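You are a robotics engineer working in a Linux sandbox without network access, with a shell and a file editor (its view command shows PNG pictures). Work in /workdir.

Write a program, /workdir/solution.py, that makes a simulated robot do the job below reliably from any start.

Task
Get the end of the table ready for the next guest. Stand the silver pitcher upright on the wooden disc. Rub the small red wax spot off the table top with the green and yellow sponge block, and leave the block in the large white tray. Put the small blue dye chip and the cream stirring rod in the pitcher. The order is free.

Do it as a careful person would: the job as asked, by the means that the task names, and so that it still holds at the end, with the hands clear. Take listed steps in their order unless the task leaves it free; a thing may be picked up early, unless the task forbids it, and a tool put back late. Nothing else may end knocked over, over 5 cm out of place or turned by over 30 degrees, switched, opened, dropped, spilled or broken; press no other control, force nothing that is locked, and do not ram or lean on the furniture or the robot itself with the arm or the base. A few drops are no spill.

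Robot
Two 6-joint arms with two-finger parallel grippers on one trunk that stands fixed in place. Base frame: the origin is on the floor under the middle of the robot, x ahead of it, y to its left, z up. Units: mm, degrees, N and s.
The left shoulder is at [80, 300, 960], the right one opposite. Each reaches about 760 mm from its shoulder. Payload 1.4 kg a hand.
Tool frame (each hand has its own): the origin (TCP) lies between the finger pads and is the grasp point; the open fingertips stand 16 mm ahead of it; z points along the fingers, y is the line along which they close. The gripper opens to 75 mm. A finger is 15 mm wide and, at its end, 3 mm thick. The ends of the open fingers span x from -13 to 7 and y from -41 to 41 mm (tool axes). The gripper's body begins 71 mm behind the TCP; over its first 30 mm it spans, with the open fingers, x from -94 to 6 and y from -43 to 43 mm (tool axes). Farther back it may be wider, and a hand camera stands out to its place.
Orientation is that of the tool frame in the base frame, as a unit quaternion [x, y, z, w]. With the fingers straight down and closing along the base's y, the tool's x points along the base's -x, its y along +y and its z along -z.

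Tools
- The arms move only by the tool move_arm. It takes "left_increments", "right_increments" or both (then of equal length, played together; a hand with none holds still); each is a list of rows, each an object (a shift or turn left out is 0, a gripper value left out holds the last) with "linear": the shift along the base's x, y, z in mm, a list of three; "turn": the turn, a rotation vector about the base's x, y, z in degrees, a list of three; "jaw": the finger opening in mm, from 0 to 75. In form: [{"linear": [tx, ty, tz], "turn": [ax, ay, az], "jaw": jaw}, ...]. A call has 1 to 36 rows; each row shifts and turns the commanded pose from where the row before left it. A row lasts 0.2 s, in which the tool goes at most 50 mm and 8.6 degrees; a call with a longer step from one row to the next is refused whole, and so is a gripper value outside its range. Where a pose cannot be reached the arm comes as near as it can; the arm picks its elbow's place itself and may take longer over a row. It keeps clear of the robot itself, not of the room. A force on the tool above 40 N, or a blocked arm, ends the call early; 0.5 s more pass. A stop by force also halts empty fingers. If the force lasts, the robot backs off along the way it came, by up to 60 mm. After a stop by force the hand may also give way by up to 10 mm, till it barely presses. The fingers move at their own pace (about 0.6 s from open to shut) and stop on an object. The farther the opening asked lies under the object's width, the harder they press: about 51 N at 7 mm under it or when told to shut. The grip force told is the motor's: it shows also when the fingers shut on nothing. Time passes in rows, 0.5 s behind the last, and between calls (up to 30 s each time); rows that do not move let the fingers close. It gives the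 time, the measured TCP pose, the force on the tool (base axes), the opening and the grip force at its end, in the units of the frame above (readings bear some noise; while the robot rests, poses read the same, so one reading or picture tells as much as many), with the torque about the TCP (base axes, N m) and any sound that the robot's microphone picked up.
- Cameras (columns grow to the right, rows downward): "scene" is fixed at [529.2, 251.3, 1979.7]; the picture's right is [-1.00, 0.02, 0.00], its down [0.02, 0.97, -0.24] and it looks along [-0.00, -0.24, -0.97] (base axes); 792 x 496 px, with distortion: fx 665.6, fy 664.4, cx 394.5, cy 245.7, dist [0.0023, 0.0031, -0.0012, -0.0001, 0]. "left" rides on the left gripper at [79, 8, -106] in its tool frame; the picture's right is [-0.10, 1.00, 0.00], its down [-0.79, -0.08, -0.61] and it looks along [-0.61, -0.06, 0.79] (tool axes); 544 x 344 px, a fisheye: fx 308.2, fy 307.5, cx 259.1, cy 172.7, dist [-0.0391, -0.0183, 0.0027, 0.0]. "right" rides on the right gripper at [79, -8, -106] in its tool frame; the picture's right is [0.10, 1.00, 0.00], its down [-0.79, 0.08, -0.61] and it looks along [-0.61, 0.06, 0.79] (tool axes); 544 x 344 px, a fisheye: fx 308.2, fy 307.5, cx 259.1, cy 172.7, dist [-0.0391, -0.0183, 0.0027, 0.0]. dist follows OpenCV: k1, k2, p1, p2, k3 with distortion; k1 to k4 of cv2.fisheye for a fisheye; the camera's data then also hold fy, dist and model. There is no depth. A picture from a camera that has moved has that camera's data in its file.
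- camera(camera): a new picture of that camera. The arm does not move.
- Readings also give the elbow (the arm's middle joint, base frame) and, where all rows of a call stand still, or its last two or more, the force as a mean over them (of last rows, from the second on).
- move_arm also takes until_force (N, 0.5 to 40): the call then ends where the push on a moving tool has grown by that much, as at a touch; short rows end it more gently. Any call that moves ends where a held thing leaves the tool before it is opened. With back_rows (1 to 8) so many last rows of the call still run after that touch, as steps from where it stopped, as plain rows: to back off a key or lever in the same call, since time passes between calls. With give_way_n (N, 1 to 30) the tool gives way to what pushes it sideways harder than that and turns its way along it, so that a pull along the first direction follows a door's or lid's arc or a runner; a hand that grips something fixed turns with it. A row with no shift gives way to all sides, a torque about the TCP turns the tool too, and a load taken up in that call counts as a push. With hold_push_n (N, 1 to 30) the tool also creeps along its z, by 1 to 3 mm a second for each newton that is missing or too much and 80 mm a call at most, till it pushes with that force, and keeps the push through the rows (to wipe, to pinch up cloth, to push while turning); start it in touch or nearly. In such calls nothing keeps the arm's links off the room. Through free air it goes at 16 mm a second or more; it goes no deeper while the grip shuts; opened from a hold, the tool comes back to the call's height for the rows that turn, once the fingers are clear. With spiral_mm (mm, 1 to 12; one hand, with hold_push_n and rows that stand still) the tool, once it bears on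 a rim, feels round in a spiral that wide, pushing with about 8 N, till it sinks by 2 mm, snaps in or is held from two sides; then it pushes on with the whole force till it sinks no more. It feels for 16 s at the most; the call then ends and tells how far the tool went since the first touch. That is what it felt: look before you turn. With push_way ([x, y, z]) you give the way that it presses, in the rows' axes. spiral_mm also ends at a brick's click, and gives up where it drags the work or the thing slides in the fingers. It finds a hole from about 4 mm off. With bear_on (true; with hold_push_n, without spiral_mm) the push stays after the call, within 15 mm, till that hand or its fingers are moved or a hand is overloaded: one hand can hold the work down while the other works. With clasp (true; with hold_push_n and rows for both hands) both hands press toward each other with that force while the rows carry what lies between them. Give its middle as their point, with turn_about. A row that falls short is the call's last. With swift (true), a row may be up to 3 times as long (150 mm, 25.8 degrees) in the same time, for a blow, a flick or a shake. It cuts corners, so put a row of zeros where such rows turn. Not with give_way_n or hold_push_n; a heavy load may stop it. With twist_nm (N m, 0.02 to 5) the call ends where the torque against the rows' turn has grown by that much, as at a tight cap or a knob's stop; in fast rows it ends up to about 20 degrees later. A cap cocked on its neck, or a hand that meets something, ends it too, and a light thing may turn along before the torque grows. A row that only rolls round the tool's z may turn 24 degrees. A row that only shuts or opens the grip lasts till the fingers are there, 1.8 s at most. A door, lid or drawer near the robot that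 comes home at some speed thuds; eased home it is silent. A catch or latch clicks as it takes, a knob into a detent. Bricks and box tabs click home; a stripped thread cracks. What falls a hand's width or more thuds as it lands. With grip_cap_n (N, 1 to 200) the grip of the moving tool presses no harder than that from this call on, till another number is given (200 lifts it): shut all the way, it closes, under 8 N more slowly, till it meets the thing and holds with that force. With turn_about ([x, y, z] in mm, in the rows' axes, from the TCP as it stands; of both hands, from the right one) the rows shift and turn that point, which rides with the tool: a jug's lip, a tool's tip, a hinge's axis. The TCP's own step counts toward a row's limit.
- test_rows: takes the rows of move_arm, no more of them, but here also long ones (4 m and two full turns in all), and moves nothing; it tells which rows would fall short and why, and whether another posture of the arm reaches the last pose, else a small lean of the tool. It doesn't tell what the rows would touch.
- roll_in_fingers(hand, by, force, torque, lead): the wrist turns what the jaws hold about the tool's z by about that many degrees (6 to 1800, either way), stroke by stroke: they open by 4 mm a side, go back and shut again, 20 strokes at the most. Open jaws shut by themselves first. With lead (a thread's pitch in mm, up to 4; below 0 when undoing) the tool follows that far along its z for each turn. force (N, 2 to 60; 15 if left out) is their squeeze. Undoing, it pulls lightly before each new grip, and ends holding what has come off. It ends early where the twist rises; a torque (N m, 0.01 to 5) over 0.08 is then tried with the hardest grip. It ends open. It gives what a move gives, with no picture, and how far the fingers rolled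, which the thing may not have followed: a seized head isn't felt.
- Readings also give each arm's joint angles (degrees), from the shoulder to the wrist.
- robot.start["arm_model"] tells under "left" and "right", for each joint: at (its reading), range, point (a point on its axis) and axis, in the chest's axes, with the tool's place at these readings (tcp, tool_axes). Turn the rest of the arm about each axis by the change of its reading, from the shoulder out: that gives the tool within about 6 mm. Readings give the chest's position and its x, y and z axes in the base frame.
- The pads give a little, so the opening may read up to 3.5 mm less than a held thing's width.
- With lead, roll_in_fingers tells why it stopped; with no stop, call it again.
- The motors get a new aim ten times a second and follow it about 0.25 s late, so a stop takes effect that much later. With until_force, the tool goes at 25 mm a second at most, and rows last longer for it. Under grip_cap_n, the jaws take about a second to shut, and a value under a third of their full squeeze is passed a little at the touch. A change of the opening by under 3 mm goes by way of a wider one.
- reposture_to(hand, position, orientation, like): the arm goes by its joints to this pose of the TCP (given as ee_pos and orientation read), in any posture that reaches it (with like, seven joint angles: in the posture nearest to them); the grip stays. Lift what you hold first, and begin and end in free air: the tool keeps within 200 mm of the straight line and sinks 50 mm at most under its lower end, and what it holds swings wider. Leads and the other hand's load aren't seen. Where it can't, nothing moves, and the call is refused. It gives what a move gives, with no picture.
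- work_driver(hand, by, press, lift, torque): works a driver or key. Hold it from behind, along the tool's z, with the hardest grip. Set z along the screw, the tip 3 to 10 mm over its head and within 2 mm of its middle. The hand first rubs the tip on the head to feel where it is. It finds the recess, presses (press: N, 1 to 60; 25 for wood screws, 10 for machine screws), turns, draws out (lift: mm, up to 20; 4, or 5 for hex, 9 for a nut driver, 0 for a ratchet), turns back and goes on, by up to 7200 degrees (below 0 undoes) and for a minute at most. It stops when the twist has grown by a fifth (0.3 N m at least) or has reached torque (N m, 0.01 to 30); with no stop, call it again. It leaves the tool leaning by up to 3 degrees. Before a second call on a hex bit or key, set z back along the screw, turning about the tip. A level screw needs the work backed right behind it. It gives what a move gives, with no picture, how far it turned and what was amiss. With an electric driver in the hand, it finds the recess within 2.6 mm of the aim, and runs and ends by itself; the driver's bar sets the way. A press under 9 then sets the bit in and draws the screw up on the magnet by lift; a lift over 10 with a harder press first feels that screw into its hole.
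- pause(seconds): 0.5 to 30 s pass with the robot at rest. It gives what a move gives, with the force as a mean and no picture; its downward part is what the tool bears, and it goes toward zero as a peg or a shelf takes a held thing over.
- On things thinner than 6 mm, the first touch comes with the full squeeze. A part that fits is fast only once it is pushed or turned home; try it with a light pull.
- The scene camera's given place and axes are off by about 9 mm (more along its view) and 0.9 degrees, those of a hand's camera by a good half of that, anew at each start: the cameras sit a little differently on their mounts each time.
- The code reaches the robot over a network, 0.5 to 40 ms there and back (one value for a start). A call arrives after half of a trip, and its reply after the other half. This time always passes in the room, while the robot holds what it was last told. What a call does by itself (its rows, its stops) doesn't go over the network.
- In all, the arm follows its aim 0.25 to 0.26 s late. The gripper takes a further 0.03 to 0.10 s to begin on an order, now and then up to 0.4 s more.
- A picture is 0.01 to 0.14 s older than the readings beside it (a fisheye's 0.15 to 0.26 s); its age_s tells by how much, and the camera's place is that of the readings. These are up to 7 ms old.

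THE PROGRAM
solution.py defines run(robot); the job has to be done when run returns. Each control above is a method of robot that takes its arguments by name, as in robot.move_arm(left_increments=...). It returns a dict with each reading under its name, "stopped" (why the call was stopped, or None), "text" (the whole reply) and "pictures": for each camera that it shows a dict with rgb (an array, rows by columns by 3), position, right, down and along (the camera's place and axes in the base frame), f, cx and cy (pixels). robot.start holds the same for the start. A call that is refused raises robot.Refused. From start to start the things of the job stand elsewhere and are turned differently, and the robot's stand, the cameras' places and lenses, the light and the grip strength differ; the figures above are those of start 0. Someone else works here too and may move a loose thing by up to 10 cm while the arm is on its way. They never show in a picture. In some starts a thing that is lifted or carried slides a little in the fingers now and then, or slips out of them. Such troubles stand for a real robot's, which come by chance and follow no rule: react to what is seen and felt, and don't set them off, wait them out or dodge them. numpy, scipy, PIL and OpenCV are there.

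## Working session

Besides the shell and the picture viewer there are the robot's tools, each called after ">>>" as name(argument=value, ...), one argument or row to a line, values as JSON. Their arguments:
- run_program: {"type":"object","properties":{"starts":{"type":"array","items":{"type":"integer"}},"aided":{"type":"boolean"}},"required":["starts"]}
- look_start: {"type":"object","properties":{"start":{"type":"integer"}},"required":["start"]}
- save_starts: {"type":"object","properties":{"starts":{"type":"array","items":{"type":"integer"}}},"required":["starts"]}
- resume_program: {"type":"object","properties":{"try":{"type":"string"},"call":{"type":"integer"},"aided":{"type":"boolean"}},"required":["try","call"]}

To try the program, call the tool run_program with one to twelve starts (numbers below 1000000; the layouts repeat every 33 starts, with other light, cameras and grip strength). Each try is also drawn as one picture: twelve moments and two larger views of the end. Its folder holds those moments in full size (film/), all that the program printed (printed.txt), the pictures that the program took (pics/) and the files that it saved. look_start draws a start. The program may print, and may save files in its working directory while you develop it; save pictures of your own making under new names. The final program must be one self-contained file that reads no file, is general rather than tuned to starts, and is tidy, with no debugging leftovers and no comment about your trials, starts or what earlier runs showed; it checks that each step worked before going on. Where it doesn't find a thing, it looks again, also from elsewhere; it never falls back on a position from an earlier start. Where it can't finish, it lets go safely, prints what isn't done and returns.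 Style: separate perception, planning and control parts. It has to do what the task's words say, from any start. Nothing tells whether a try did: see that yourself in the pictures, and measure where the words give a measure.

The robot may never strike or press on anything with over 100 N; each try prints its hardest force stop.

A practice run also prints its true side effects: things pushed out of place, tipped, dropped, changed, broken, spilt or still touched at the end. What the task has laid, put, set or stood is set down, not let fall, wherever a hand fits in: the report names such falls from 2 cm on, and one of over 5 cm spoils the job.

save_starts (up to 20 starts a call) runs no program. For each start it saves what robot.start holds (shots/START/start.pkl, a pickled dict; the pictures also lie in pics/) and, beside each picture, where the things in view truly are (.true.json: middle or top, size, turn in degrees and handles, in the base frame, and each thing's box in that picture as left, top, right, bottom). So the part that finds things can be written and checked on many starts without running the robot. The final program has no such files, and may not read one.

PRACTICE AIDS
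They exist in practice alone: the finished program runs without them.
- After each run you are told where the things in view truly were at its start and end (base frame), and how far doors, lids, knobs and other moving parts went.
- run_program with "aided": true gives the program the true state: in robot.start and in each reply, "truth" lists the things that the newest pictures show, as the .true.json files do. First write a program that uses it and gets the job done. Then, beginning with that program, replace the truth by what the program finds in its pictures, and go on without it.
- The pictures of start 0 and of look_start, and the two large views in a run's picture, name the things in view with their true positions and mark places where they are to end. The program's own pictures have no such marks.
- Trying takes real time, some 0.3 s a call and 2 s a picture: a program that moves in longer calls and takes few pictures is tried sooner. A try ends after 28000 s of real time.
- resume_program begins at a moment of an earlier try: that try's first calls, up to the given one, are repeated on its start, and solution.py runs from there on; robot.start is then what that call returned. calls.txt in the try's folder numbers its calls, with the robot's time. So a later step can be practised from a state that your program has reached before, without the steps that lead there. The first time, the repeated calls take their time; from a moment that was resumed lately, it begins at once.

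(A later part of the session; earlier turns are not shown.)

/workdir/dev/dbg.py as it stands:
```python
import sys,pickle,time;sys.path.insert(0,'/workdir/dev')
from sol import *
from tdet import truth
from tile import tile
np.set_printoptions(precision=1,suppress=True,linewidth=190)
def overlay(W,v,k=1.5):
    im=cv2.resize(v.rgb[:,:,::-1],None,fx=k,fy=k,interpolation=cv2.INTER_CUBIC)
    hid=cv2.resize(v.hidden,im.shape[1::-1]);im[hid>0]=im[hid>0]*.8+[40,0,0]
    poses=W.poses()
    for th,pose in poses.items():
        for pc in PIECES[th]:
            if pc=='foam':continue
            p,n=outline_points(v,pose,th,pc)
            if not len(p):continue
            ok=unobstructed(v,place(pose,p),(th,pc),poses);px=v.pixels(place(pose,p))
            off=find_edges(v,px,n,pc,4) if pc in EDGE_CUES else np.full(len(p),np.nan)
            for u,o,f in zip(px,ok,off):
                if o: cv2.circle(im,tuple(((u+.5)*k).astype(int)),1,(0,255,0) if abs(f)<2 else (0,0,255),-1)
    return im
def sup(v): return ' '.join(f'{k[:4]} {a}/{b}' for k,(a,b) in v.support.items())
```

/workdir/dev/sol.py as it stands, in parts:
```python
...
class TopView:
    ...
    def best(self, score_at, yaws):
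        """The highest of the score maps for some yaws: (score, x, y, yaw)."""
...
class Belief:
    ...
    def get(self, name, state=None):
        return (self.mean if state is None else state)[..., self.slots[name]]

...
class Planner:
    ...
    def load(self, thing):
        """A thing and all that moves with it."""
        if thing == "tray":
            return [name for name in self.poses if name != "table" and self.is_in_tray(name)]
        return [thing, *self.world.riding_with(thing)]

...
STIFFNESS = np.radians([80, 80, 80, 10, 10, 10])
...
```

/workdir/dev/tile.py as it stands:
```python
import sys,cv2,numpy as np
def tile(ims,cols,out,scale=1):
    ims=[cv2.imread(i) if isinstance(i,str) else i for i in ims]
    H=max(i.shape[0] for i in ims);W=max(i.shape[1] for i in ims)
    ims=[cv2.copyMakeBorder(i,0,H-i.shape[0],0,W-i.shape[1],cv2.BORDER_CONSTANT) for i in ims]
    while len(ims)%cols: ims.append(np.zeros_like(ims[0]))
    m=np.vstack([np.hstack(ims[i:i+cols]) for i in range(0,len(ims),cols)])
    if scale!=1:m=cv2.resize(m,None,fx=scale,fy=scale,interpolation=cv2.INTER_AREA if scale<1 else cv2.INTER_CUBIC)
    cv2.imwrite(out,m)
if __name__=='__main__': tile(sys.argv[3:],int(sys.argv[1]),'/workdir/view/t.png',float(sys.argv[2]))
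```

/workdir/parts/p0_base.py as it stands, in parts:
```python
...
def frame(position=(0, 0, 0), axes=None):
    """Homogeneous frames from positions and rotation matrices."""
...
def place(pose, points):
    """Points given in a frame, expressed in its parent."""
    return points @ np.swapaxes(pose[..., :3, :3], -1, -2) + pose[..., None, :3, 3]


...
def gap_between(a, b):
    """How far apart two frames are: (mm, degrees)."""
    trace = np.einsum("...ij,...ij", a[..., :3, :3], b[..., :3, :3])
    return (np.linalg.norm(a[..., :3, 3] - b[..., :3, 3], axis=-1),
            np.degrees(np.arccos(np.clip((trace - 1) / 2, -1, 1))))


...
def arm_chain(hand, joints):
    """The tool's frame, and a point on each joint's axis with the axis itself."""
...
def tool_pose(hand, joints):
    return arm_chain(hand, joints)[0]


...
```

View /workdir/view/t.png

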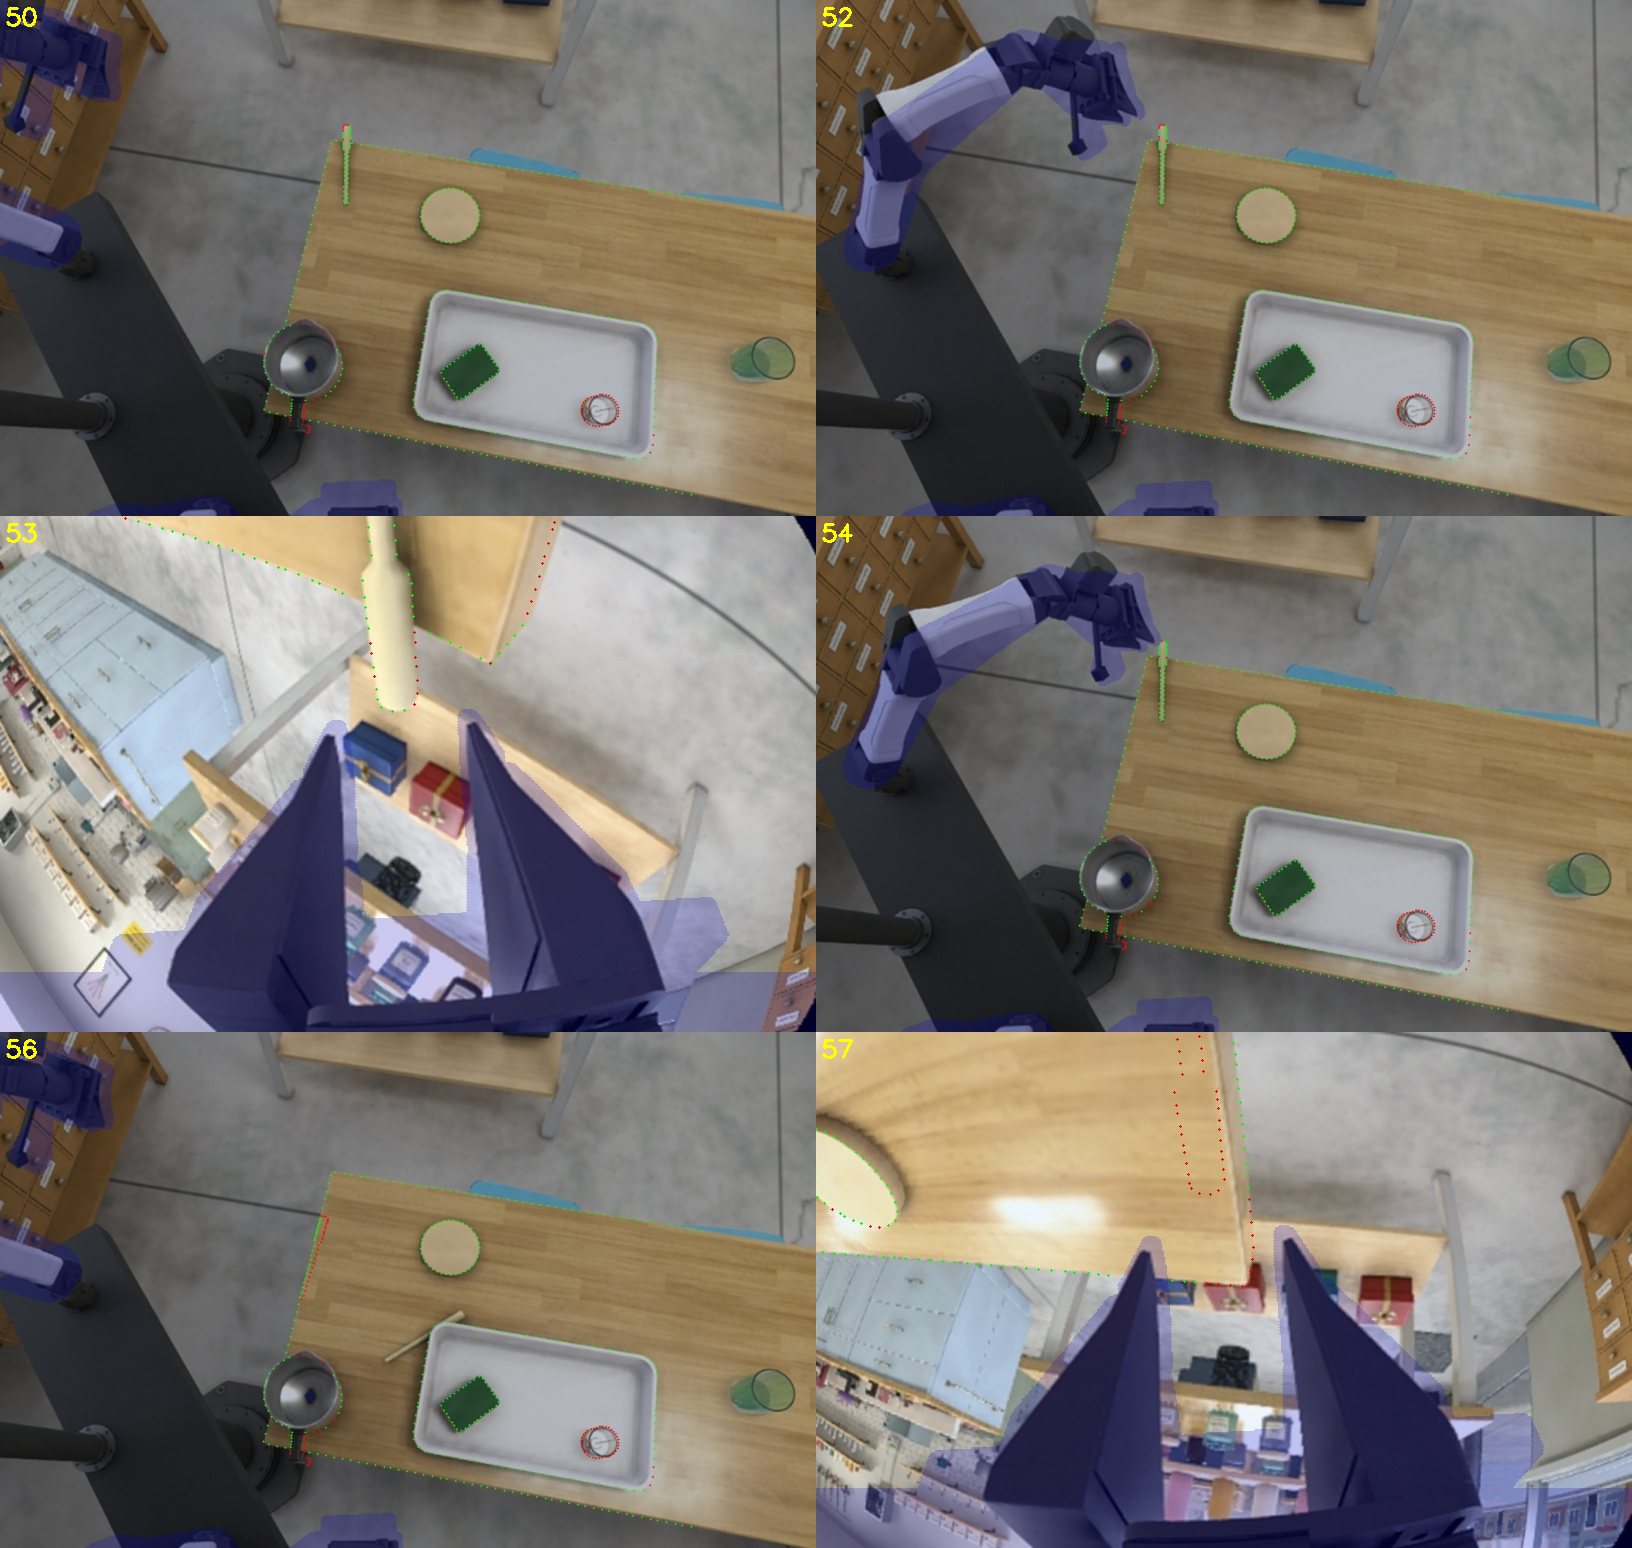

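```bash
cd /workdir; sed -n 470,720p parts/p5_plan.py
```

```text
            tray = self.poses["tray"]
            drawn = shifted(tray, 150 * unit((arm_base(self.nearer_hand("tray")) - tray[:3, 3]) * [1, 1, 0]))
            local = place(inverse(drawn), poses[:, :3, 3])[:, :2]
            outside = box_distance(local, 0, (TRAY_LENGTH / 2, TRAY_WIDTH / 2))
            costs += 1.5 * strain(outside, -TRAY_WIDTH, 130) * (self.is_in_tray("pitcher") or thing == "sponge")
        return station._replace(costs=costs)

    def onward_costs(self, thing):
        """For each hand and grip, roughly how hard it is to bring a thing to where it has to end."""
        grips, costs = GRIPS[thing]
        if thing == "pitcher" and self.knows("disc") or thing == "sponge" and self.knows("tray"):
            station = self.disc_station() if thing == "pitcher" else self.tray_station()
            return {hand: costs + self.place_bounds(hand, thing, grips, station)[2].min(1, initial=np.inf)
                    for hand in SIDE}
        return {hand: np.where(costs < 0.1, costs, np.inf) for hand in SIDE}

    def regrip_costs(self, thing, poses, onward):
        """For each of some poses of a thing, roughly how hard it is to take it on from there."""
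        costs = np.full(len(poses), np.inf)
        for hand, later in onward.items():
            kept = np.isfinite(later)
            tools = poses[:, None] @ GRIPS[thing][0][kept]
            reach = later[kept] + self.reach_cost(hand, tools, tools @ BACKED_OFF, shifted(tools, 30 * UP))
            costs = np.minimum(costs, self.with_rough_room(reach, hand, tools, self.load(thing)).min(1, initial=np.inf))
        return costs

    def filling(self, thing):
        return self.transfer(thing, FILLING_STATIONS[thing])

    def filling_cost(self, fillings):
        return sum(min(self.filling(thing).cost, HOPELESS) for thing in fillings)

    def staging_station(self, fillings):
        """Places where the pitcher can be filled, and from which it best goes on to the disc."""
        table, spots = self.poses["table"], grid(np.arange(75, 330, 25), np.arange(-200, 201, 25), 0, [0])
        far = {hand: (np.maximum(flat_distance(table @ spots, frame(arm_base(hand))) - 430, 0) / 70) ** 2
               for hand in SIDE}
        rough = 0.2 * sum(far.values())
        for planner in self.with_tray_at_home():
            space = planner.space(None, "table", *self.load("pitcher"))
            rough += strain(space.body_gaps(table @ spots, padded([(0, 0, 15)], PITCHER_RADIUS)), 16, FAR)
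        for thing in fillings:
            rough += np.min([self.pick_costs(hand, thing)[0].min().clip(0, 9) + far[hand] for hand in SIDE], 0)
            rough += 3 * strain(flat_distance(table @ spots, self.poses[thing]), 0, 220)
        onward = self.onward_costs("pitcher")
        goals, costs = [np.zeros((0, 4, 4))], [[]]
        while np.isfinite(rough.min()) and len(goals) < 7 and sum(np.min(c, initial=9) < 1.5 for c in costs) < 3:
            spot = spots[np.argmin(rough)]
            rough[flat_distance(spots, spot) < 45] = np.inf
            goals.append(spot @ standing(0, 0, 0, np.arange(0, 360, 10)))
            costs.append(self.staging_costs(table @ goals[-1], fillings, onward))
        return from_above("table", np.vstack(goals), 20, np.concatenate(costs))

    def to_disc_costs(self, poses, onward):
        """Roughly how hard it is to get the pitcher to the disc from some poses; at worst it is turned once more."""
        easiest = min(later.min() for later in onward.values())
        return np.minimum(self.regrip_costs("pitcher", poses, onward), min(easiest, 9) + 2 * EXTRA_STEP)

    def staging_costs(self, poses, fillings, onward):
        """What speaks against each way of turning the pitcher at one place."""
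        costs = self.to_disc_costs(poses, onward)
        for planner in self.with_tray_at_home():
            costs += strain(planner.room_around("pitcher", poses), 10, FAR)
        for thing in fillings:
            costs += 2 * strain(flat_distance(poses @ frame((HANDLE_X[1], 0, 0)), self.poses[thing]), 0, 150)
        if np.isfinite(costs.min()):
            costs += self.imagine("pitcher", poses[np.argmin(costs)]).filling_cost(fillings)
        return costs

    def slid(self, before, after):
        """The tray's pose once a tool astride its wall has moved from one pose to another."""
        to_tray = inverse(self.poses["tray"])
        loads = [thing for thing in self.load("tray") if thing in MASSES]
        middle = np.average([(to_tray @ self.poses[thing])[:2, 3] for thing in loads], 0, [MASSES[t] for t in loads])
        start, end = (to_tray @ before)[..., :3, 3], (to_tray @ after)[..., :3, 3]
        return self.poses["tray"] @ slid_tray(start, end - start, middle)

    def slide_cost(self, goal):
        """What speaks against sliding the tray straight to a pose: things in its way, or too little table under it."""
        there = self.imagine("tray", goal)
        heavy = [there.poses[thing][:3, 3] for thing in self.load("tray") if thing in ("tray", "pitcher")]
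        if not over_table(self.poses["table"], np.array(heavy), 30).all():
            return np.inf
        least = min(8, self.room_around("tray", self.poses["tray"]) - 1)
        way = between(self.poses["tray"], goal, np.linspace(0.2, 1, 5))
        return strain(self.room_around("tray", way), least, 30).max()

    def pull_station(self, left_over):
        """The tray drawn toward the robot; left_over tells what is still to overcome from there."""
        tray = self.poses["tray"]
        toward = heading(arm_base(self.nearer_hand("tray")) - tray[:3, 3])
        goals, costs = [], []
        for angle, length in itertools.product(toward + np.arange(-40, 41, 20), range(40, 201, 20)):
            goals.append(shifted(tray, length * turn(2, angle)[:, 0]))
            cost = self.slide_cost(goals[-1]) + length / 100
            hopeful = cost < min(costs, default=np.inf)
            costs.append(cost + left_over(self.imagine("tray", goals[-1])) if hopeful else np.inf)
        return from_above("table", inverse(self.poses["table"]) @ np.array(goals), 0, np.array(costs))

    def home_station(self):
        """The tray back where it stood.  Its entry is that place; as the tray veers, its goals lie around it."""
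        home = self.world.tray_home
        goals = home @ frame(box((-20, 0, 20), (-20, 0, 20), (0,)))
        costs = flat_distance(goals, home) / 100 + [self.slide_cost(self.poses["table"] @ goal) / 2 for goal in goals]
        return Station("table", goals, np.array([home] * len(goals)), costs)


# ======================================================================================
# Planning: the order of the steps
# ======================================================================================

ON_DISC = 22.0
MOST_FAILURES, MOST_RUBBINGS, MOST_SLIDES = 6, 5, 6


def cheapest(*transfers):
    return min(transfers, key=lambda transfer: transfer.cost)


class Strategy(Planner):
    """Chooses the next step from how things stand, so that the job goes on from whatever has happened."""

    def is_in_pitcher(self, thing):
        return self.world.holders.get(thing) == "pitcher"

    def pitcher_is_on_disc(self):
        return self.knows("pitcher", "disc") and flat_distance(self.poses["pitcher"], self.poses["disc"]) < ON_DISC

    def sponge_is_in_tray(self):
        return self.is_in_tray("sponge") and \
            in_tray(self.poses["tray"], place(self.poses["sponge"], PIECES["sponge"]["foam"]), TRAY_SLOPE / 2).all()

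    def undone(self):
        world = self.world
        done = {"the wax spot is not seen to be gone": world.wax is not None and not world.has_wax(),
                "the sponge is not in the tray": self.sponge_is_in_tray(),
                "the chip is not seen in the pitcher": self.is_in_pitcher("chip") and "chip" in world.seen_inside,
                "the rod is not seen in the pitcher": self.is_in_pitcher("rod") and "rod" in world.seen_inside,
                "the pitcher is not on the disc": self.pitcher_is_on_disc(),
                "the tray is not back in its place": not self.tray_is_away()}
        return [text for text, is_done in done.items() if not is_done]

    def may_take(self, thing):
        return self.knows(thing) and sum(failure.thing == thing for failure in self.failures) < MOST_FAILURES and \
            (thing != "tray" or self.world.slides < MOST_SLIDES)

    def wiping(self):
        """The wax's station, for as long as wax is seen and rubbing may still help."""
        world = self.world
        due = world.has_wax() and not world.rubbed_unseen and world.rubbings < MOST_RUBBINGS
        return [self.wax_station()] if due else []

    def next_step(self):
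        """The first kind of step that is easy; the harder they all are, the more roundabout kinds are weighed."""
        kinds = [self.sponge_to_tray, self.wipe_only, self.tray_back, self.pitcher_step, self.tray_nearer,
                 self.make_room]
        steps = []
        for limit, count in ((2.2, 5), (3.2, 5), (5.5, 5), (np.inf, 6)):
            for number, kind in enumerate(kinds[:count]):
                if number == len(steps):
                    steps.append(kind())
                if steps[number].cost < limit:
                    return steps[number]
        return NO_TRANSFER

    def sponge_to_tray(self):
        if not (self.may_take("sponge") and self.knows("tray")) or self.sponge_is_in_tray() and not self.wiping():
            return NO_TRANSFER
        return self.transfer("sponge", *self.wiping(), self.tray_station())

    def wipe_only(self):
        if not (self.may_take("sponge") and self.wiping()):
            return NO_TRANSFER
        step = self.transfer("sponge", *self.wiping(), self.aside_station("sponge"))
        return self.own_cost(step)

    def own_cost(self, transfer):
        """A transfer without the share of its cost that stands for later steps."""
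        if not transfer.hand:
            return transfer
        return transfer._replace(cost=transfer.cost - transfer.stations[-1].costs[transfer.choices[-1]])

    def tray_back(self, last=False):
        """Slides the tray back once it is no longer needed near, or as the last thing to be done."""
        needed = self.is_in_tray("pitcher") or not self.sponge_is_in_tray() or self.wiping()
        if not (self.tray_is_away() and self.may_take("tray")) or needed and not last:
            return NO_TRANSFER
        step = self.transfer("tray", self.home_station())
        return step if step.hand and self.after(step).tray_offset() < self.tray_offset() - 8 else NO_TRANSFER

    def pitcher_step(self):
        """Fills the pitcher where it is, takes it to the disc to be filled there, or takes it to a place between."""
        if not (self.may_take("pitcher") and self.knows("disc")):
            return NO_TRANSFER
        fillings = [thing for thing in ("chip", "rod")
                    if self.may_take(thing) and not self.is_in_pitcher(thing) and np.isfinite(self.pick_cost(thing))]
        on_disc = self.pitcher_is_on_disc()
        if on_disc and not fillings:
            return NO_TRANSFER
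        plans = []
        direct = NO_TRANSFER if on_disc else self.transfer("pitcher", self.disc_station())
        if direct.hand:
            plans.append((direct.cost + self.after(direct).filling_cost(fillings), direct))
        steps = [step for step in map(self.filling, fillings) if step.hand]
        if steps or on_disc:
            later = 0 if on_disc else min(direct.cost, self.pick_cost("pitcher") + 2 * EXTRA_STEP)
            here = sum(step.cost for step in steps) + HOPELESS * (len(fillings) - len(steps))
            plans.append((here + later + 0.2, steps[0] if steps else NO_TRANSFER))
        detour = EXTRA_STEP * (1 + on_disc + max(self.world.lifts["pitcher"] - 2, 0) ** 2)
        if min([total for total, _ in plans], default=np.inf) > self.pick_cost("pitcher") + detour + 0.8:
            staging = self.transfer("pitcher", self.staging_station(fillings))
            plans.append((staging.cost + detour, self.own_cost(staging)))
        total, step = min(plans, key=lambda plan: plan[0], default=(np.inf, NO_TRANSFER))
        return step if np.isfinite(total) else NO_TRANSFER

    def tray_nearer(self):
        """Draws the tray nearer, to get the pitcher out of it or the sponge into it, but not over wax."""
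        def left_over(planner):
            if for_pitcher:
                return planner.pick_cost("pitcher")
            return planner.onward_costs("sponge")[self.nearer_hand("tray")].min()

        for_pitcher = self.is_in_tray("pitcher")
        if not self.may_take("tray") or not for_pitcher and (self.sponge_is_in_tray() or not self.may_take("sponge")):
            return NO_TRANSFER
        if self.wipe_only().cost < 7:
            return NO_TRANSFER
        step = self.transfer("tray", self.pull_station(lambda planner: 1.5 * left_over(planner)))
        if not step.hand or left_over(self.after(step)) > left_over(self) - 1:
            return NO_TRANSFER
        return step._replace(cost=max(self.own_cost(step).cost, left_over(self.after(step)), 0 if for_pitcher else 2.5))

    def make_room(self):
        """Sets a small thing aside, or lays it down turned, if that lets the job go on."""
        best = NO_TRANSFER
        for thing in ("sponge", "chip", "rod"):
            if self.may_take(thing) and not self.is_in_pitcher(thing) and not self.is_in_tray(thing):
                step = self.own_cost(self.transfer(thing, self.aside_station(thing)))
                if step.cost < best.cost:
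                    there = self.after(step)
                    then = cheapest(there.sponge_to_tray(), there.tray_back(), there.pitcher_step(),
                                    there.tray_nearer())
                    best = cheapest(best, step._replace(cost=max(step.cost, then.cost + 1)))
        return best
```

```bash
cd /workdir; cat parts/p3_world.py
```

```text
# What a picture is worth: how far off each group of numbers may be at first (shifts in mm, turns in degrees).
SCENE_SIGMA = (14, 14, 14, 0.7, 0.7, 0.8)
JOINT_SIGMA = (0.6, 2.0, 2.5, 2.5, 1.6, 3.0)
BASE_SIGMA = (4, 4, 2, 0.3, 0.3, 0.3)
MOUNT_SIGMA = (4, 4, 4, 0.4, 0.4, 0.4)
WOBBLE_SIGMA = (1.6, 1.6, 1.6, 0.4, 0.4, 0.4)
SLIDE_SIGMA = (8, 8, 8, 6, 6, 6)
IN_HAND_SIGMA = {"pitcher": (2, 2, 2, 1.5, 1.5, 2), "rod": (3, 3, 3, 4, 4, 4)}
WELL_FITTING = 0.7

# How much of its outline must fit for a thing to be taken as found at a new place: if it is missed at its old
# one, and if it may only be hidden there.
LEAST_SHARE = {"tray": (0.4, 0.6), "pitcher": (0.35, 0.6), "disc": (0.6, 0.8), "sponge": (0.3, 0.5), "chip": (0.3, 0.5),
               "rod": (0.45, 0.6)}

# The joints' play in degrees, and how far they bend per N m; the links' masses in kg.
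JOINT_PLAY = np.array([0.2, 0.1, 0.1, 0.2, 0.2, 0.44])
JOINT_GIVE = np.array([0.0, 0.07, 0.05, 0.9, 1.1, 2.0])
LINK_MASSES = (1.3, 0.9, 0.45, 0.35, 0.6)


def resting(shift, yaw):
    """The uncertainty of a thing that stands on a known level."""
    return shift, shift, 0.3, 0.05, 0.05, yaw


def arm_spheres(hand, joints):
    """Centres and radii of spheres that cover an arm from its shoulder to its wrist."""
    points = arm_chain(hand, joints)[1]
    shares = np.linspace(0, 1, 7)[:, None]
    links = [points[..., None, i, :] * (1 - shares) + points[..., None, i + 1, :] * shares for i in (1, 2)]
    return (np.concatenate(links + [points[..., 3:5, :]], -2),
            np.concatenate([np.full(7, 48.0), np.linspace(60, 40, 7), [42.0, 42.0]]))


class World:
    """What is known of the cameras, the arms and the things; every picture refines all of it."""

    def __init__(self, readings):
        self.belief = Belief()
        self.belief.reset("scene", SCENE_SIGMA)
        for hand in SIDE:
            for group, sigma in (("joints", JOINT_SIGMA), ("base", BASE_SIGMA), ("mount", MOUNT_SIGMA),
                                 ("wobble", WOBBLE_SIGMA)):
                self.belief.reset((hand, group), sigma)
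        self.anchors, self.holders, self.joints = {}, {}, {}
        self.spot = self.wax = self.tray_home = None
        self.lifts, self.seen_inside = Counter(), set()
        self.rubbings, self.slides, self.rubbed_unseen = 0, 0, False
        self.random = np.random.default_rng(0)
        self.play = {hand: np.zeros(6) for hand in SIDE}
        self.read(readings)
        self.gains = {camera: white_balance(picture) for camera, picture in readings["pictures"].items()}
        self.mounts = {hand: inverse(self.told[hand]) @ View(readings["pictures"][hand]).given for hand in SIDE}

    # ---- the arms

    def read(self, readings):
        """Takes in a reply of the robot."""
        self.readings = readings
        self.told = {hand: frame(readings[hand + "_ee_pos"],
                                 Rotation.from_quat(readings[hand + "_orientation"]).as_matrix()) for hand in SIDE}
        for hand in SIDE:
            joints = np.delete(readings[hand + "_joint angles"], 2)
            step = joints - self.joints.get(hand, joints)
            self.joints[hand] = joints
            self.play[hand] = np.clip(self.play[hand] + step, -JOINT_PLAY, JOINT_PLAY)
            kept = np.exp(-np.abs(step).max() / 25)
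            self.belief.fade((hand, "wobble"), kept, WOBBLE_SIGMA)

    def opening(self, hand):
        return self.readings[hand + "_opening"]

    def force(self, hand):
        return np.array(self.readings[hand + "_force"])

    def bending(self, hand, joints):
        """How far the arm's weight and its load bend the joints beyond their readings."""
        tool, points, axes = arm_chain(hand, joints)
        middles = [(points[..., i, :] + points[..., i + 1, :]) / 2 for i in (1, 2, 3, 4)]
        loads = list(zip(LINK_MASSES, middles + [place(tool, np.array([[-40.0, 0, -90]]))[..., 0, :]], range(1, 6)))
        if self.holders.get("pitcher") == hand:
            loads.append((MASSES["pitcher"], (tool @ self.anchors["pitcher"])[..., :3, :] @ [0, 0, 50, 1], 5))
        torque = 0
        for mass, middle, last in loads:
            moment = (np.cross(middle[..., None, :] - points, -9.81e-3 * mass * UP) * axes).sum(-1)
            torque = torque + moment * (np.arange(6) <= last)
        return JOINT_GIVE * torque

    def arm_frame(self, hand, state=None):
        base = frame(arm_base(hand))
        return base @ nudge(self.belief.get((hand, "base"), state)) @ inverse(base)

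    def tool_at(self, hand, joints, state=None):
        """The tool's true pose at some joint readings."""
        true = joints + self.bending(hand, joints) + self.belief.get((hand, "joints"), state)
        return self.arm_frame(hand, state) @ tool_pose(hand, true)

    def rough_joints(self, hand, pose):
        """The joint readings for a true pose of the tool if nothing bent; NaN where it is out of reach."""
        return joints_for(hand, inverse(self.arm_frame(hand)) @ pose) - self.belief.get((hand, "joints"))

    def joints_to(self, hand, pose):
        """The joint readings at which the tool truly has a pose."""
        joints = self.rough_joints(hand, pose)
        return joints - self.bending(hand, joints)

    def tool(self, hand, state=None):
        """The tool's true pose now."""
        return self.tool_at(hand, self.joints[hand] - self.play[hand], state) @ \
            nudge(self.belief.get((hand, "wobble"), state))

    # ---- the things

    def pose(self, thing, state=None):
        """Where a thing, or a hand's tool, is."""
        if thing in SIDE:
            return self.tool(thing, state)
        pose = self.anchors[thing] @ nudge(self.belief.get(thing, state))
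        return self.pose(self.holders[thing], state) @ pose if thing in self.holders else pose

    def poses(self):
        return {thing: self.pose(thing) for thing in self.anchors}

    def put(self, thing, pose, sigma, holder=None):
        """Starts a thing's estimate anew, standing somewhere or riding with a hand or another thing."""
        self.forget(thing)
        self.anchors[thing] = inverse(self.pose(holder)) @ pose if holder else pose
        self.belief.reset(thing, sigma)
        if holder:
            self.holders[thing] = holder

    def forget(self, thing):
        self.anchors.pop(thing, None)
        self.holders.pop(thing, None)

    def let_go(self, thing, sigma):
        """Takes a thing to stand upright on whatever is under it."""
        pose = self.pose(thing)
        self.put(thing, standing(*pose[:2, 3], self.support_z(pose[:3, 3]), yaw_of(pose)), sigma)

    def held(self, hand):
        return next((thing for thing, holder in self.holders.items() if holder == hand), None)

    def riding_with(self, carrier):
        """All the things that move with a hand or a thing."""
        riders = [thing for thing, holder in self.holders.items() if holder == carrier]
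        return riders + [thing for rider in riders for thing in self.riding_with(rider)]

    def support_z(self, point):
        """The height of what a thing would stand on at a place."""
        if "tray" in self.anchors and in_tray(self.pose("tray"), point):
            return TABLE_Z + TRAY_FLOOR
        if "disc" in self.anchors and np.linalg.norm(point[:2] - self.pose("disc")[:2, 3]) < DISC_RADIUS:
            return TABLE_Z + DISC_HEIGHT
        return TABLE_Z

    # ---- the pictures

    def camera_pose(self, camera, view, state=None):
        if camera == "scene":
            return view.given @ nudge(self.belief.get("scene", state))
        return self.tool(camera, state) @ self.mounts[camera] @ nudge(self.belief.get((camera, "mount"), state))

    def view(self, camera, picture):
        """A picture placed by the present estimate, with the robot marked in it."""
        view = View(picture, self.gains[camera])
        view.camera, view.support = camera, {}
        view.pose = self.camera_pose(camera, view)
        for hand in SIDE if camera == "scene" else [camera]:
            tool, margin = self.tool(hand), 4
            for side in (1, -1):
                points = finger_points(self.opening(hand), side)
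                view.hide(place(tool, points[points[:, 2] >= -10]), margin - 1)
                view.hide(place(tool, points[points[:, 2] <= -10]), margin)
            view.hide(place(tool, box((-94, 6), (-62, 62), (-62, -70))), margin)
            if camera == "scene":
                view.hide(place(tool, np.vstack([PALM, MOTORS])), margin)
                view.hide(place(tool, CAMERA_ARM), margin)
                centres, radii = arm_spheres(hand, self.joints[hand])
                discs = centres[:, None] + radii[:, None, None] * circle(1.0, 0, 12)
                for pair in zip(discs, discs[1:]):
                    view.hide(np.vstack(pair), margin)
        if camera != "scene":
            view.hidden[int(0.885 * len(view.hidden)):] = 1
            view.hidden[view.rgb.max(2) < 4] = 1
        return view

    def relative_poses(self, view, names, state=None):
        """Where some things or hands are in a camera's frame."""
        to_camera = inverse(self.camera_pose(view.camera, view, state))
        return {name: to_camera @ self.pose(name, state) for name in set(names)}

    def fit(self, view, expected, state, reach):
        """Fits the belief to edges that are sought ever closer to the outlines expected of a state."""
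        def misfits(states):
            relative = self.relative_poses(view, [e.thing for e in edges], states)
            return np.concatenate([e.misfit(relative[e.thing]) for e in edges], -1)

        for share in (1, 0.6, 0.35, 0.2, 0):
            view.pose = self.camera_pose(view.camera, view, state)
            edges = [outline.seek(int(max(3, share * reach[outline.thing]))) for outline in expected(state)]
            if not sum(len(e.points) for e in edges):
                break
            state, covariance = self.belief.solve(misfits, state, np.concatenate([e.width for e in edges]),
                                                  np.concatenate([e.weight for e in edges]))
        else:
            self.belief.mean, self.belief.covariance = state, covariance
        view.pose = self.camera_pose(view.camera, view)

    def fit_mount(self, hand, picture):
        """Finds how a hand's camera sits on its mount, from the open fingers in its picture."""
        view = self.view(hand, picture)
        for reach in (28, 10):
            self.fit(view, lambda state: [finger_outline(view, hand, self.tool(hand, state))], self.belief.mean,
                     {hand: reach})

    def fit_things(self, view, things):
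        """Fits the belief to the outlines of some things."""
        def expected(state):
            return outlines(view, {thing: self.pose(thing, state) for thing in self.anchors}, things)

        def score(states):
            relative = self.relative_poses(view, [o.thing for o in first], states)
            return sum(o.likeness(relative[o.thing]) for o in first)

        view.pose = self.camera_pose(view.camera, view)
        first, state = expected(self.belief.mean), self.belief.mean
        doubt = {thing: self.doubt_in_pixels(view, thing) for thing in things}
        if first and max(doubt[o.thing] for o in first) > 12:
            state = self.belief.most_likely(score, self.random)
        self.fit(view, expected, state, {thing: min(doubt[thing], 16) for thing in things})
        view.support = self.support(view)

    def is_tracked(self, thing):
        """Glass, a squeezed sponge, and what is half hidden in the fingers or the pitcher show no sure outline."""
        if thing in self.holders:
            return self.holders[thing] in SIDE and thing in ("pitcher", "rod")
        return thing != "jar"

    def track(self, view):
        """Refines the belief by a picture; view.support tells how much of each outline was found."""
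        things = [thing for thing in self.anchors if self.is_tracked(thing)]
        for thing in things:
            creep = (0.5, 0.5, 0, 0, 0, 0.1 if thing in ("table", "tray") else 0.5)
            self.belief.loosen(thing, np.divide(SLIDE_SIGMA, 7) if thing in self.holders else creep)
        before = self.belief.mean, self.belief.covariance
        self.fit_things(view, things)
        if view.camera in SIDE and self.agreement(view) < 0.5:
            self.belief.mean, self.belief.covariance = before[0], before[1].copy()
            self.belief.loosen((view.camera, "wobble"), np.multiply(WOBBLE_SIGMA, 4))
            self.fit_things(view, things)
        present = [thing for thing in things if not self.is_absent(view, thing)]
        if present != things or self.agreement(view) < 0.55:
            self.belief.mean, self.belief.covariance = before
            self.fit_things(view, present)
        if self.held(view.camera) in things:
            self.refit(view, self.held(view.camera))
        if "pitcher" in self.holders and self.fitting_share(view, "pitcher") < WELL_FITTING:
            self.search_hand(view, "pitcher")
        return view

    def doubt_in_pixels(self, view, thing):
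        """How far from its expected place in a picture a thing's outline may show."""
        corners = np.vstack(list(PIECES[thing].values())) if thing != "table" else box((0, 300), (-200, 200), (0,))
        corners = corners[np.linspace(0, len(corners) - 1, 8).astype(int)]
        ahead = unit(place(self.pose(thing), corners) - view.position) @ view.pose[:3, 2] > 0.5
        spread = self.belief.spread(lambda state: view.lens(place(self.relative_poses(view, [thing], state)[thing],
                                                                  corners)))
        return max(6, 3 * np.median(spread.max(1)[ahead])) if ahead.any() else 6

    def support(self, view):
        """For each thing: how many points of its outline fit the picture, and how many should show."""
        counts, relative = {}, self.relative_poses(view, self.anchors)
        for outline in outlines(view, self.poses(), self.anchors):
            fitting = np.abs(outline.seek(4).misfit(relative[outline.thing])) < 1 + 1.5 * outline.noise
            counts[outline.thing] = counts.get(outline.thing, 0) + np.array([fitting.sum(), outline.expected])
        return counts

    def agreement(self, view):
        """How much of the outlines of the standing things fits a picture."""
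        counts = [count for thing, count in view.support.items() if thing not in self.holders]
        fitting, expected = sum(counts, np.array([5, 5]))
        return fitting / expected

    @staticmethod
    def fitting_share(view, thing):
        fitting, expected = view.support.get(thing, (0, 0))
        return fitting / (expected + 2)

    @staticmethod
    def is_absent(view, thing):
        fitting, expected = view.support.get(thing, (0, 0))
        return expected >= 8 and fitting < 0.35 * expected

    @staticmethod
    def is_present(view, thing):
        fitting, expected = view.support.get(thing, (0, 0))
        return fitting >= 8 and fitting >= 0.5 * expected

    def find(self, view, thing):
        """Where a search of a whole picture finds a thing, or None."""
        if thing == "table":
            return find_table(view)
        if thing == "jar":
            return find_jar(view, self.pose("tray")) if "tray" in self.anchors else None
        if thing == "disc":
            return self.find_free_disc(view)
        if thing in ("tray", "rod"):
            return (find_tray if thing == "tray" else find_rod)(view, self.pose("table"))
        finder = {"pitcher": find_pitcher, "sponge": find_sponge, "chip": find_chip}[thing]
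        return finder(view, self.pose("table"), self.support_z)

    def find_free_disc(self, view):
        """The disc, unless it is under the pitcher, where a shadow could be taken for it."""
        covers = [thing for thing in ("pitcher", "sponge") if thing in self.anchors]
        view = view.without(place(self.pose(thing), piece) for thing in covers for piece in PIECES[thing].values())
        found = find_disc(view, self.pose("table"))
        under = found is not None and "pitcher" in covers and flat_distance(found, self.pose("pitcher")) < 50
        return None if under else found

    def start_anew(self, view, thing, found):
        """Starts a thing's estimate from where a search has found it in a picture."""
        if thing == "jar":
            return self.put(thing, found, resting(4, 1), "tray")
        if thing == "tray" and thing in self.anchors and abs(wrap(yaw_of(found) - yaw_of(self.pose(thing)))) > 90:
            found = found @ standing(0, 0, 0, 180)
        self.put(thing, found, resting(200, 60))
        ends = np.array([[-1, 0, 0], [1, 0, 0]]) * {"table": 250, "tray": 180, "chip": 20}.get(thing, 80)
        pixels = view.pixels(place(found, ends))
        width = np.full(4, 6 * view.focal[0] / np.linalg.norm(found[:3, 3] - view.position))

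        def misfits(states):
            return (view.lens(place(self.relative_poses(view, [thing], states)[thing], ends)) - pixels).reshape(-1, 4)

        self.belief.mean, self.belief.covariance = self.belief.solve(misfits, self.belief.mean, width, 1.0)

    def fits_better(self, view, thing, change, least):
        """Changes a thing's estimate and fits it to a picture; undoes both unless so much of its outline then fits."""
        saved = copy.deepcopy((self.belief, self.anchors, self.holders, view.pose, view.support))
        change()
        self.fit_things(view, [thing])
        if self.fitting_share(view, thing) > least:
            return True
        self.belief, self.anchors, self.holders, view.pose, view.support = saved
        return False

    def refit(self, view, thing):
        """Follows a thing that has shifted a little, on the table or in the fingers."""
        share, sigma = self.fitting_share(view, thing), SLIDE_SIGMA if thing in self.holders else (12, 12, 0, 0, 0, 12)
        if thing in view.support and share < WELL_FITTING:
            self.fits_better(view, thing, lambda: self.belief.loosen(thing, sigma), max(share + 0.2, 0.5))
        if thing == "rod" and thing in view.support:
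            self.refit_lengthwise(view, thing)

    def refit_lengthwise(self, view, thing):
        """Tries a long thing farther along its line, where its sides would fit as well but its ends would not."""
        def slide(length):
            self.anchors[thing] = self.anchors[thing] @ frame((length, 0, 0))
            self.belief.loosen(thing, (4, 0, 0, 0, 0, 0))

        for length in (-5, 5, -10, 10):
            self.fits_better(view, thing, lambda: slide(length), max(self.fitting_share(view, thing) + 0.04, 0.5))

    def search_hand(self, view, thing):
        """Finds a load anew that has swivelled between the fingers; the hand's own camera also shows slides."""
        def likeliest(turns, slides, count):
            found = []
            for turned in frame(axes=turns) @ held:
                tried = tool @ slides @ turned
                scores = sum((outline.likeness(inverse(view.pose) @ tried) for outline in
                              outlines(view, {**poses, thing: tool @ turned}, [thing])), np.zeros(len(tried)))
                found.append((scores.max(), tried[np.argmax(scores)]))
            return [pose for _, pose in sorted(found, key=lambda pair: -pair[0])[:count]]

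        hand, poses = self.holders[thing], self.poses()
        if view.camera != hand and view.support.get(thing, (0, 0))[1] < 20:
            return
        tool = self.tool(hand)
        held = inverse(tool) @ poses[thing]
        guesses = likeliest(from_rotvec(np.arange(-30, 31, 2)[:, None] * held[:3, 2]), np.eye(4)[None], 1)
        if view.camera == hand:
            steps = np.arange(-24, 25, 3)
            guesses += likeliest(turn(1, np.arange(-48, 49, 4)), frame(box(steps, [0], steps)), 3)
        for pose in guesses:
            self.fits_better(view, thing, lambda: self.put(thing, pose, IN_HAND_SIGMA[thing], hand),
                             max(self.fitting_share(view, thing) + 0.15, 0.55))

    def search(self, view, thing, within=np.inf):
        """Searches a tracked picture for a thing, and takes the place found if its outline fits better there.

        Tells whether the picture shows the thing at all."""
        found, share = self.find(view, thing), self.fitting_share(view, thing)
        known, told_by_shape = thing in self.anchors, thing in ("pitcher", "disc", "rod")
        apart = flat_distance(found, self.pose(thing)) if known and found is not None else 0
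        if found is None or apart > within:
            return self.is_present(view, thing)
        if thing == "jar" or not (known or told_by_shape):
            self.start_anew(view, thing, found)
            return True
        if share > 0.8 and thing not in self.holders:
            return True
        vacated = not known or self.is_absent(view, thing) and thing not in self.holders
        least = max(share + 0.1, LEAST_SHARE[thing][not vacated])
        return self.fits_better(view, thing, lambda: self.start_anew(view, thing, found), least) or \
            known and apart < 15 and not told_by_shape or self.is_present(view, thing)

    def search_pitcher(self, view, thing):
        """Whether a picture shows the chip or the rod inside the pitcher; if so, it is taken to be there."""
        if "pitcher" not in self.anchors or thing not in ("chip", "rod") or not self.lifts[thing]:
            return False
        found = (find_leaning_rod if thing == "rod" else find_sunken_chip)(view, self.pose("pitcher"))
        if found is not None:
            self.put(thing, found, resting(3, 3), "pitcher")
            self.seen_inside.add(thing)
        return found is not None

    def locate(self, view, thing):
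        """Searches the pitcher for a thing that may have got into it, and else the whole picture."""
        lies_free = thing not in self.holders and self.is_present(view, thing)
        return not lies_free and self.search_pitcher(view, thing) or self.search(view, thing)

    def has_wax(self):
        return self.wax is not None and len(self.wax) > 0

    def check_wax(self, view):
        """Finds the wax spot; once it is known, finds what is left of it whenever a picture shows all of its place."""
        table = self.pose("table")
        if self.spot is None:
            found = find_wax(view, table)
            self.spot = self.wax = None if found is None else place(inverse(table), found)
            return
        spot, poses = place(table, self.spot), self.poses()
        around = np.vstack([spot, 1.3 * spot - 0.3 * spot.mean(0)])
        if unobstructed(view, around, ("table", "table"), poses).mean() > 0.98:
            left = [patch for patch in red_patches(view, table, spot.mean(0))
                    if unobstructed(view, patch, ("table", "table"), poses).mean() > 0.5]
            self.wax = place(inverse(table), max(left, key=len, default=np.zeros((0, 3))))
            self.rubbed_unseen = False
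```

```bash
cd /workdir/dev; cp -r ../parts ../parts_v7; cat > sag.py <<'E'
from dbg import *
import glob
rows=[];B=[]
for f in sorted(glob.glob('/workdir/runs/02[0-9]_*/log.pkl')):
    L=pickle.load(open(f,'rb'));best=(0,0)
    for i,e in enumerate(L):
        h=e['h'];r=e['rep']
        nx=next((x for x in L[i+1:] if x['h']==h),None)
        told=frame(r[h+'_ee_pos'],Rotation.from_quat(r[h+'_orientation']).as_matrix())
        if r['stopped'] and 'blocked' in r['stopped']:
            q=np.delete(r[h+'_joint angles'],2);tool,points,axes=arm_chain(h,q)
            tq=(np.cross(place(tool,e['lever'][None])-points,e['force']/1000)*axes).sum(-1)
            print('BLOCK',f.split('/')[3],e['n'],e['held'],r['stopped'][11:17],'of',e['rows'],'comp',np.round(gap_between(tool,tool_pose(h,q+tq/STIFFNESS)),1),tq/STIFFNESS,'lt',e['lt'],'F',r[h+'_force'])
        elif nx is not None and not r['stopped'] and e['held']=='pitcher':
            g=gap_between(nx['aim'],told)
            if g[0]>best[0]: best=(g[0],g[1],e['n'],f.split('/')[3],e['rows'])
    rows.append(best)
rows.sort(reverse=True)
for r in rows[:12]: print(np.round(r[:2],1),r[2:])
print(np.percentile([r[0] for r in rows],[10,50,75,90]))
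E
python3 sag.py; grep -n "MASSES =" ../parts/*.py; python3 - <<'E'
import pickle
L=pickle.load(open('/workdir/runs/029_start42028/log.pkl','rb'))
for e in L:
    if e['n'] in (153,): print(e['rep']['text'][:900]); print(e['lever'],e['force'],e['first'])
E
```

```text
BLOCK 029_start42028 153 pitcher row 9  of 9 comp [42.8  7.6] [ 0.  -1.4 -1.1 -5.   0.4  0. ] lt [0. 0. 0. 0. 0. 0.] F [0.6, 0.3, -0.7]
BLOCK 029_start42028 154 pitcher row 9  of 9 comp [42.8  7.6] [ 0.  -1.4 -1.1 -5.1  0.4  0. ] lt [0. 0. 0. 0. 0. 0.] F [0.1, 0.5, 0.4]
BLOCK 029_start42028 155 pitcher row 8  of 8 comp [43.7  7.7] [ 0.  -1.4 -1.2 -5.1  0.3  0. ] lt [0. 0. 0. 0. 0. 0.] F [0.6, 0.1, -0.3]
BLOCK 029_start42028 156 pitcher row 9  of 9 comp [44.3  7.8] [ 0.  -1.4 -1.2 -5.2  0.3  0. ] lt [0. 0. 0. 0. 0. 0.] F [0.4, -0.1, -0.2]
BLOCK 029_start42028 157 pitcher row 9  of 9 comp [44.7  7.8] [ 0.  -1.4 -1.2 -5.2  0.3  0. ] lt [0. 0. 0. 0. 0. 0.] F [0.8, 1.1, -0.8]
BLOCK 029_start42028 158 pitcher row 9  of 9 comp [45.1  7.9] [ 0.  -1.4 -1.2 -5.3  0.3  0. ] lt [0. 0. 0. 0. 0. 0.] F [-0.1, 0.5, 0.4]
BLOCK 029_start42028 159 None row 3  of 3 comp [0. 0.] [0. 0. 0. 0. 0. 0.] lt None F [0.8, 0.5, -0.5]
[48.6  6.8] (225, '020_start23487', 4)
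[47.   7.8] (254, '020_start21439', 7)
[46.7  6.7] (162, '024_start23487', 4)
[46.3  6.3] (168, '029_start42029', 4)
[43.8  6.4] (168, '028_start42022', 4)
[41.8  6.2] (231, '026_start41000', 4)
[40.9  6.3] (171, '027_start42000', 4)
[39.4  6. ] (171, '020_start20414', 4)
[39.1  6.8] (56, '028_start42017', 8)
[38.7  5.6] (62, '028_start42016', 12)
[38.7  5.7] (215, '027_start42006', 4)
[38.4  6. ] (239, '029_start42027', 4)
[26.8 31.4 35.2 39.4]
../parts/p0_base.py:231:MASSES = {"tray": 0.6, "pitcher": 0.3, "jar": 0.2}
../parts/p3_world.py:21:LINK_MASSES = (1.3, 0.9, 0.45, 0.35, 0.6)
clock: 293.5
left_ee_pos: [380.9, -177.6, 1011.8]
left_orientation: [0.295, 0.762, -0.216, 0.534]
left_force: [0.6, 0.3, -0.7]
left_mean force: [-0.51, 1.84, -3.41]
left_wrist_torque: [0.07, 0.16, 0.0]
left_opening: 20.0
left_finger_force: 59.4
left_joint angles: [60.1, 23.5, 0.0, 95.7, -8.9, 105.9, 6.6]
left_elbow: [122.1, 188.7, 1203.7]
right_ee_pos: [300.1, -449.1, 1098.3]
right_orientation: [0.267, 0.94, -0.058, 0.205]
right_force: [-0.3, 1.0, -0.7]
right_mean force: [-0.15, 0.34, 0.79]
right_wrist_torque: [0.0, 0.0, 0.01]
right_opening: 28.8
right_finger_force: 0.1
right_joint angles: [-31.9, -5.1, 0.0, 82.4, 78.1, 89.9, -0.1]
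right_elbow: [56.8, -299.0, 1222.4]
left joints allow a turn about the tool's z of: [120.0, -110.0]
chest position: [0.2, -0.2, 960.0]
chest axes: [[1.0, 0.0, 0.0], [0.0, 1.0, 0.0], [0.0, 0.0, 1.0]]
stops so far: 1
stopped in row 9 (left hand): the arm was blo
[-28.66619158  -1.54543501  93.45718178] [0.    0.    2.943] {'linear': [0.9269741188552416, -1.2971731829146336, 5.884651661009684], 'turn': [-0.929589750390459, -0.5476909550005333, 0.056394252503266254]}
```

```bash
cd /workdir/dev; cat > sag2.py <<'E'
from dbg import *
import glob
R=[]
for f in sorted(glob.glob('/workdir/runs/0[0-9][0-9]_*/log.pkl')):
    try: L=pickle.load(open(f,'rb'))
    except Exception: continue
    if not L or not isinstance(L[0],dict) or 'aim' not in L[0]: continue
    for i,e in enumerate(L):
        h=e['h'];r=e['rep']
        nx=next((x for x in L[i+1:] if x['h']==h),None);pv=next((x for x in L[:i][::-1] if x['h']==h),None)
        if pv is None: continue
        P=lambda r:frame(r[h+'_ee_pos'],Rotation.from_quat(r[h+'_orientation']).as_matrix())
        told=P(r);g0=gap_between(e['aim'],P(pv['rep']));mv=gap_between(P(pv['rep']),told)
        if r['stopped'] and 'blocked' in r['stopped']:
            if '42028' not in f: print('BLOCK',f.split('/')[3],e['n'],e.get('held'),r['stopped'][11:17],'of',e['rows'],'gap0',np.round(g0,1),'moved',np.round(mv,1),'F',r[h+'_force'],e['first'].get('jaw',''))
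        elif nx is not None and not r['stopped']:
            g=gap_between(nx['aim'],told)
            if g[0]>38 or g[1]>6.5: R.append((*np.round(g,1),*np.round(g0,1),*np.round(mv,1),e['rows'],e['n'],f.split('/')[3],e.get('held')))
R.sort(reverse=True)
print('end gap, start gap, moved, rows')
for r in [r for r in R if r[4]<12][:24]: print(*r)
print();R.sort(key=lambda r:-r[1])
for r in R[:10]: print(*r)
E
python3 sag2.py | cut -c1-150
```

```text
Traceback (most recent call last):
  File "/workdir/dev/sag2.py", line 7, in <module>
    if not L or not isinstance(L[0],dict) or 'aim' not in L[0]: continue
                               ~^^^
KeyError: 0
```

```bash
cd /workdir/dev; sed -i 's/if not L or not isinstance(L\[0\]/if not L or not isinstance(L,list) or not isinstance(L[0]/' sag2.py; python3 sag2.py | cut -c1-150
```

```text
BLOCK 013_start11272 118 pitcher row 8  of 8 gap0 [70.8  8.8] moved [19.8  0.3] F [-0.4, 0.1, -0.7] 
BLOCK 013_start11272 119 pitcher row 5  of 5 gap0 [64.  8.] moved [12.1  3.8] F [-0.2, -0.2, -1.4] 
BLOCK 013_start11272 120 pitcher row 4  of 4 gap0 [52.8  7.9] moved [1.  0.6] F [-0.1, -0.3, -0.1] 
BLOCK 019_start14242 211 rod row 4  of 4 gap0 [14.9  1.7] moved [10.4  1. ] F [-1.2, -0.5, -0.7] 
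end gap, start gap, moved, rows
617.0 80.9 1.4 0.3 1.2 0.2 4 107 013_start11272 None
556.0 61.5 3.1 0.4 1.1 0.3 4 250 013_start11272 None
546.2 113.2 1.5 0.3 1.8 0.3 4 39 013_start12297 None
516.1 33.3 0.6 0.3 0.9 0.1 4 147 013_start7192 None
504.0 69.7 1.9 0.4 1.3 0.4 4 128 013_start11272 None
502.8 49.6 0.7 0.1 1.1 0.2 4 220 013_start4109 None
499.8 102.7 1.8 0.2 0.6 0.0 3 15 012_start5 None
499.8 102.7 1.6 0.2 0.7 0.1 3 15 011_start5 None
494.3 59.8 1.7 0.6 0.7 0.5 3 58 012_start2 None
492.7 108.9 21.6 2.7 10.7 1.4 5 113 012_start4 rod
482.1 59.8 3.0 0.6 0.2 0.0 3 79 012_start2 None
480.9 117.0 3.8 0.5 1.3 0.2 3 73 011_start7 None
480.2 116.8 3.3 0.3 1.4 0.1 3 76 012_start7 None
478.1 53.4 0.7 0.4 1.6 0.3 3 71 012_start4 None
477.6 90.8 0.5 0.2 0.9 0.3 4 115 013_start10246 None
470.4 106.8 2.5 0.4 0.7 0.4 3 14 010_start3 None
468.9 31.1 2.3 0.7 0.5 0.2 3 61 011_start6 None
456.6 60.1 0.8 0.1 0.4 0.0 4 46 013_start4109 None
455.8 142.3 1.6 0.7 0.3 0.2 3 132 012_start4 None
454.1 66.9 1.7 0.4 0.4 0.5 4 205 013_start1030 None
453.1 38.5 0.7 0.3 1.6 0.0 4 78 013_start11272 None
453.0 60.6 1.3 0.4 0.3 0.1 4 140 013_start4109 None
452.2 68.4 1.5 0.7 0.9 0.2 3 206 012_start7 None
452.2 60.4 1.7 0.2 0.4 0.1 4 108 013_start4109 None

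523.9 178.3 25.8 1.3 21.5 0.5 6 72 010_start3 rod
419.3 170.1 53.2 1.1 44.9 0.2 10 75 010_start9 None
439.9 165.5 52.8 1.4 46.2 0.3 10 338 013_start3084 None
478.8 164.8 52.7 1.0 43.6 0.2 10 189 013_start2060 None
404.7 160.6 53.1 1.0 46.3 0.2 10 178 013_start6166 None
481.3 157.8 48.8 0.4 45.2 0.4 10 181 013_start10246 None
455.8 142.3 1.6 0.7 0.3 0.2 3 132 012_start4 None
545.3 141.9 32.1 9.9 24.1 9.4 8 162 013_start2060 None
398.6 141.0 44.7 0.4 42.7 0.2 10 216 013_start7192 None
298.3 136.3 51.7 1.1 44.5 0.4 10 183 013_start1030 None
```

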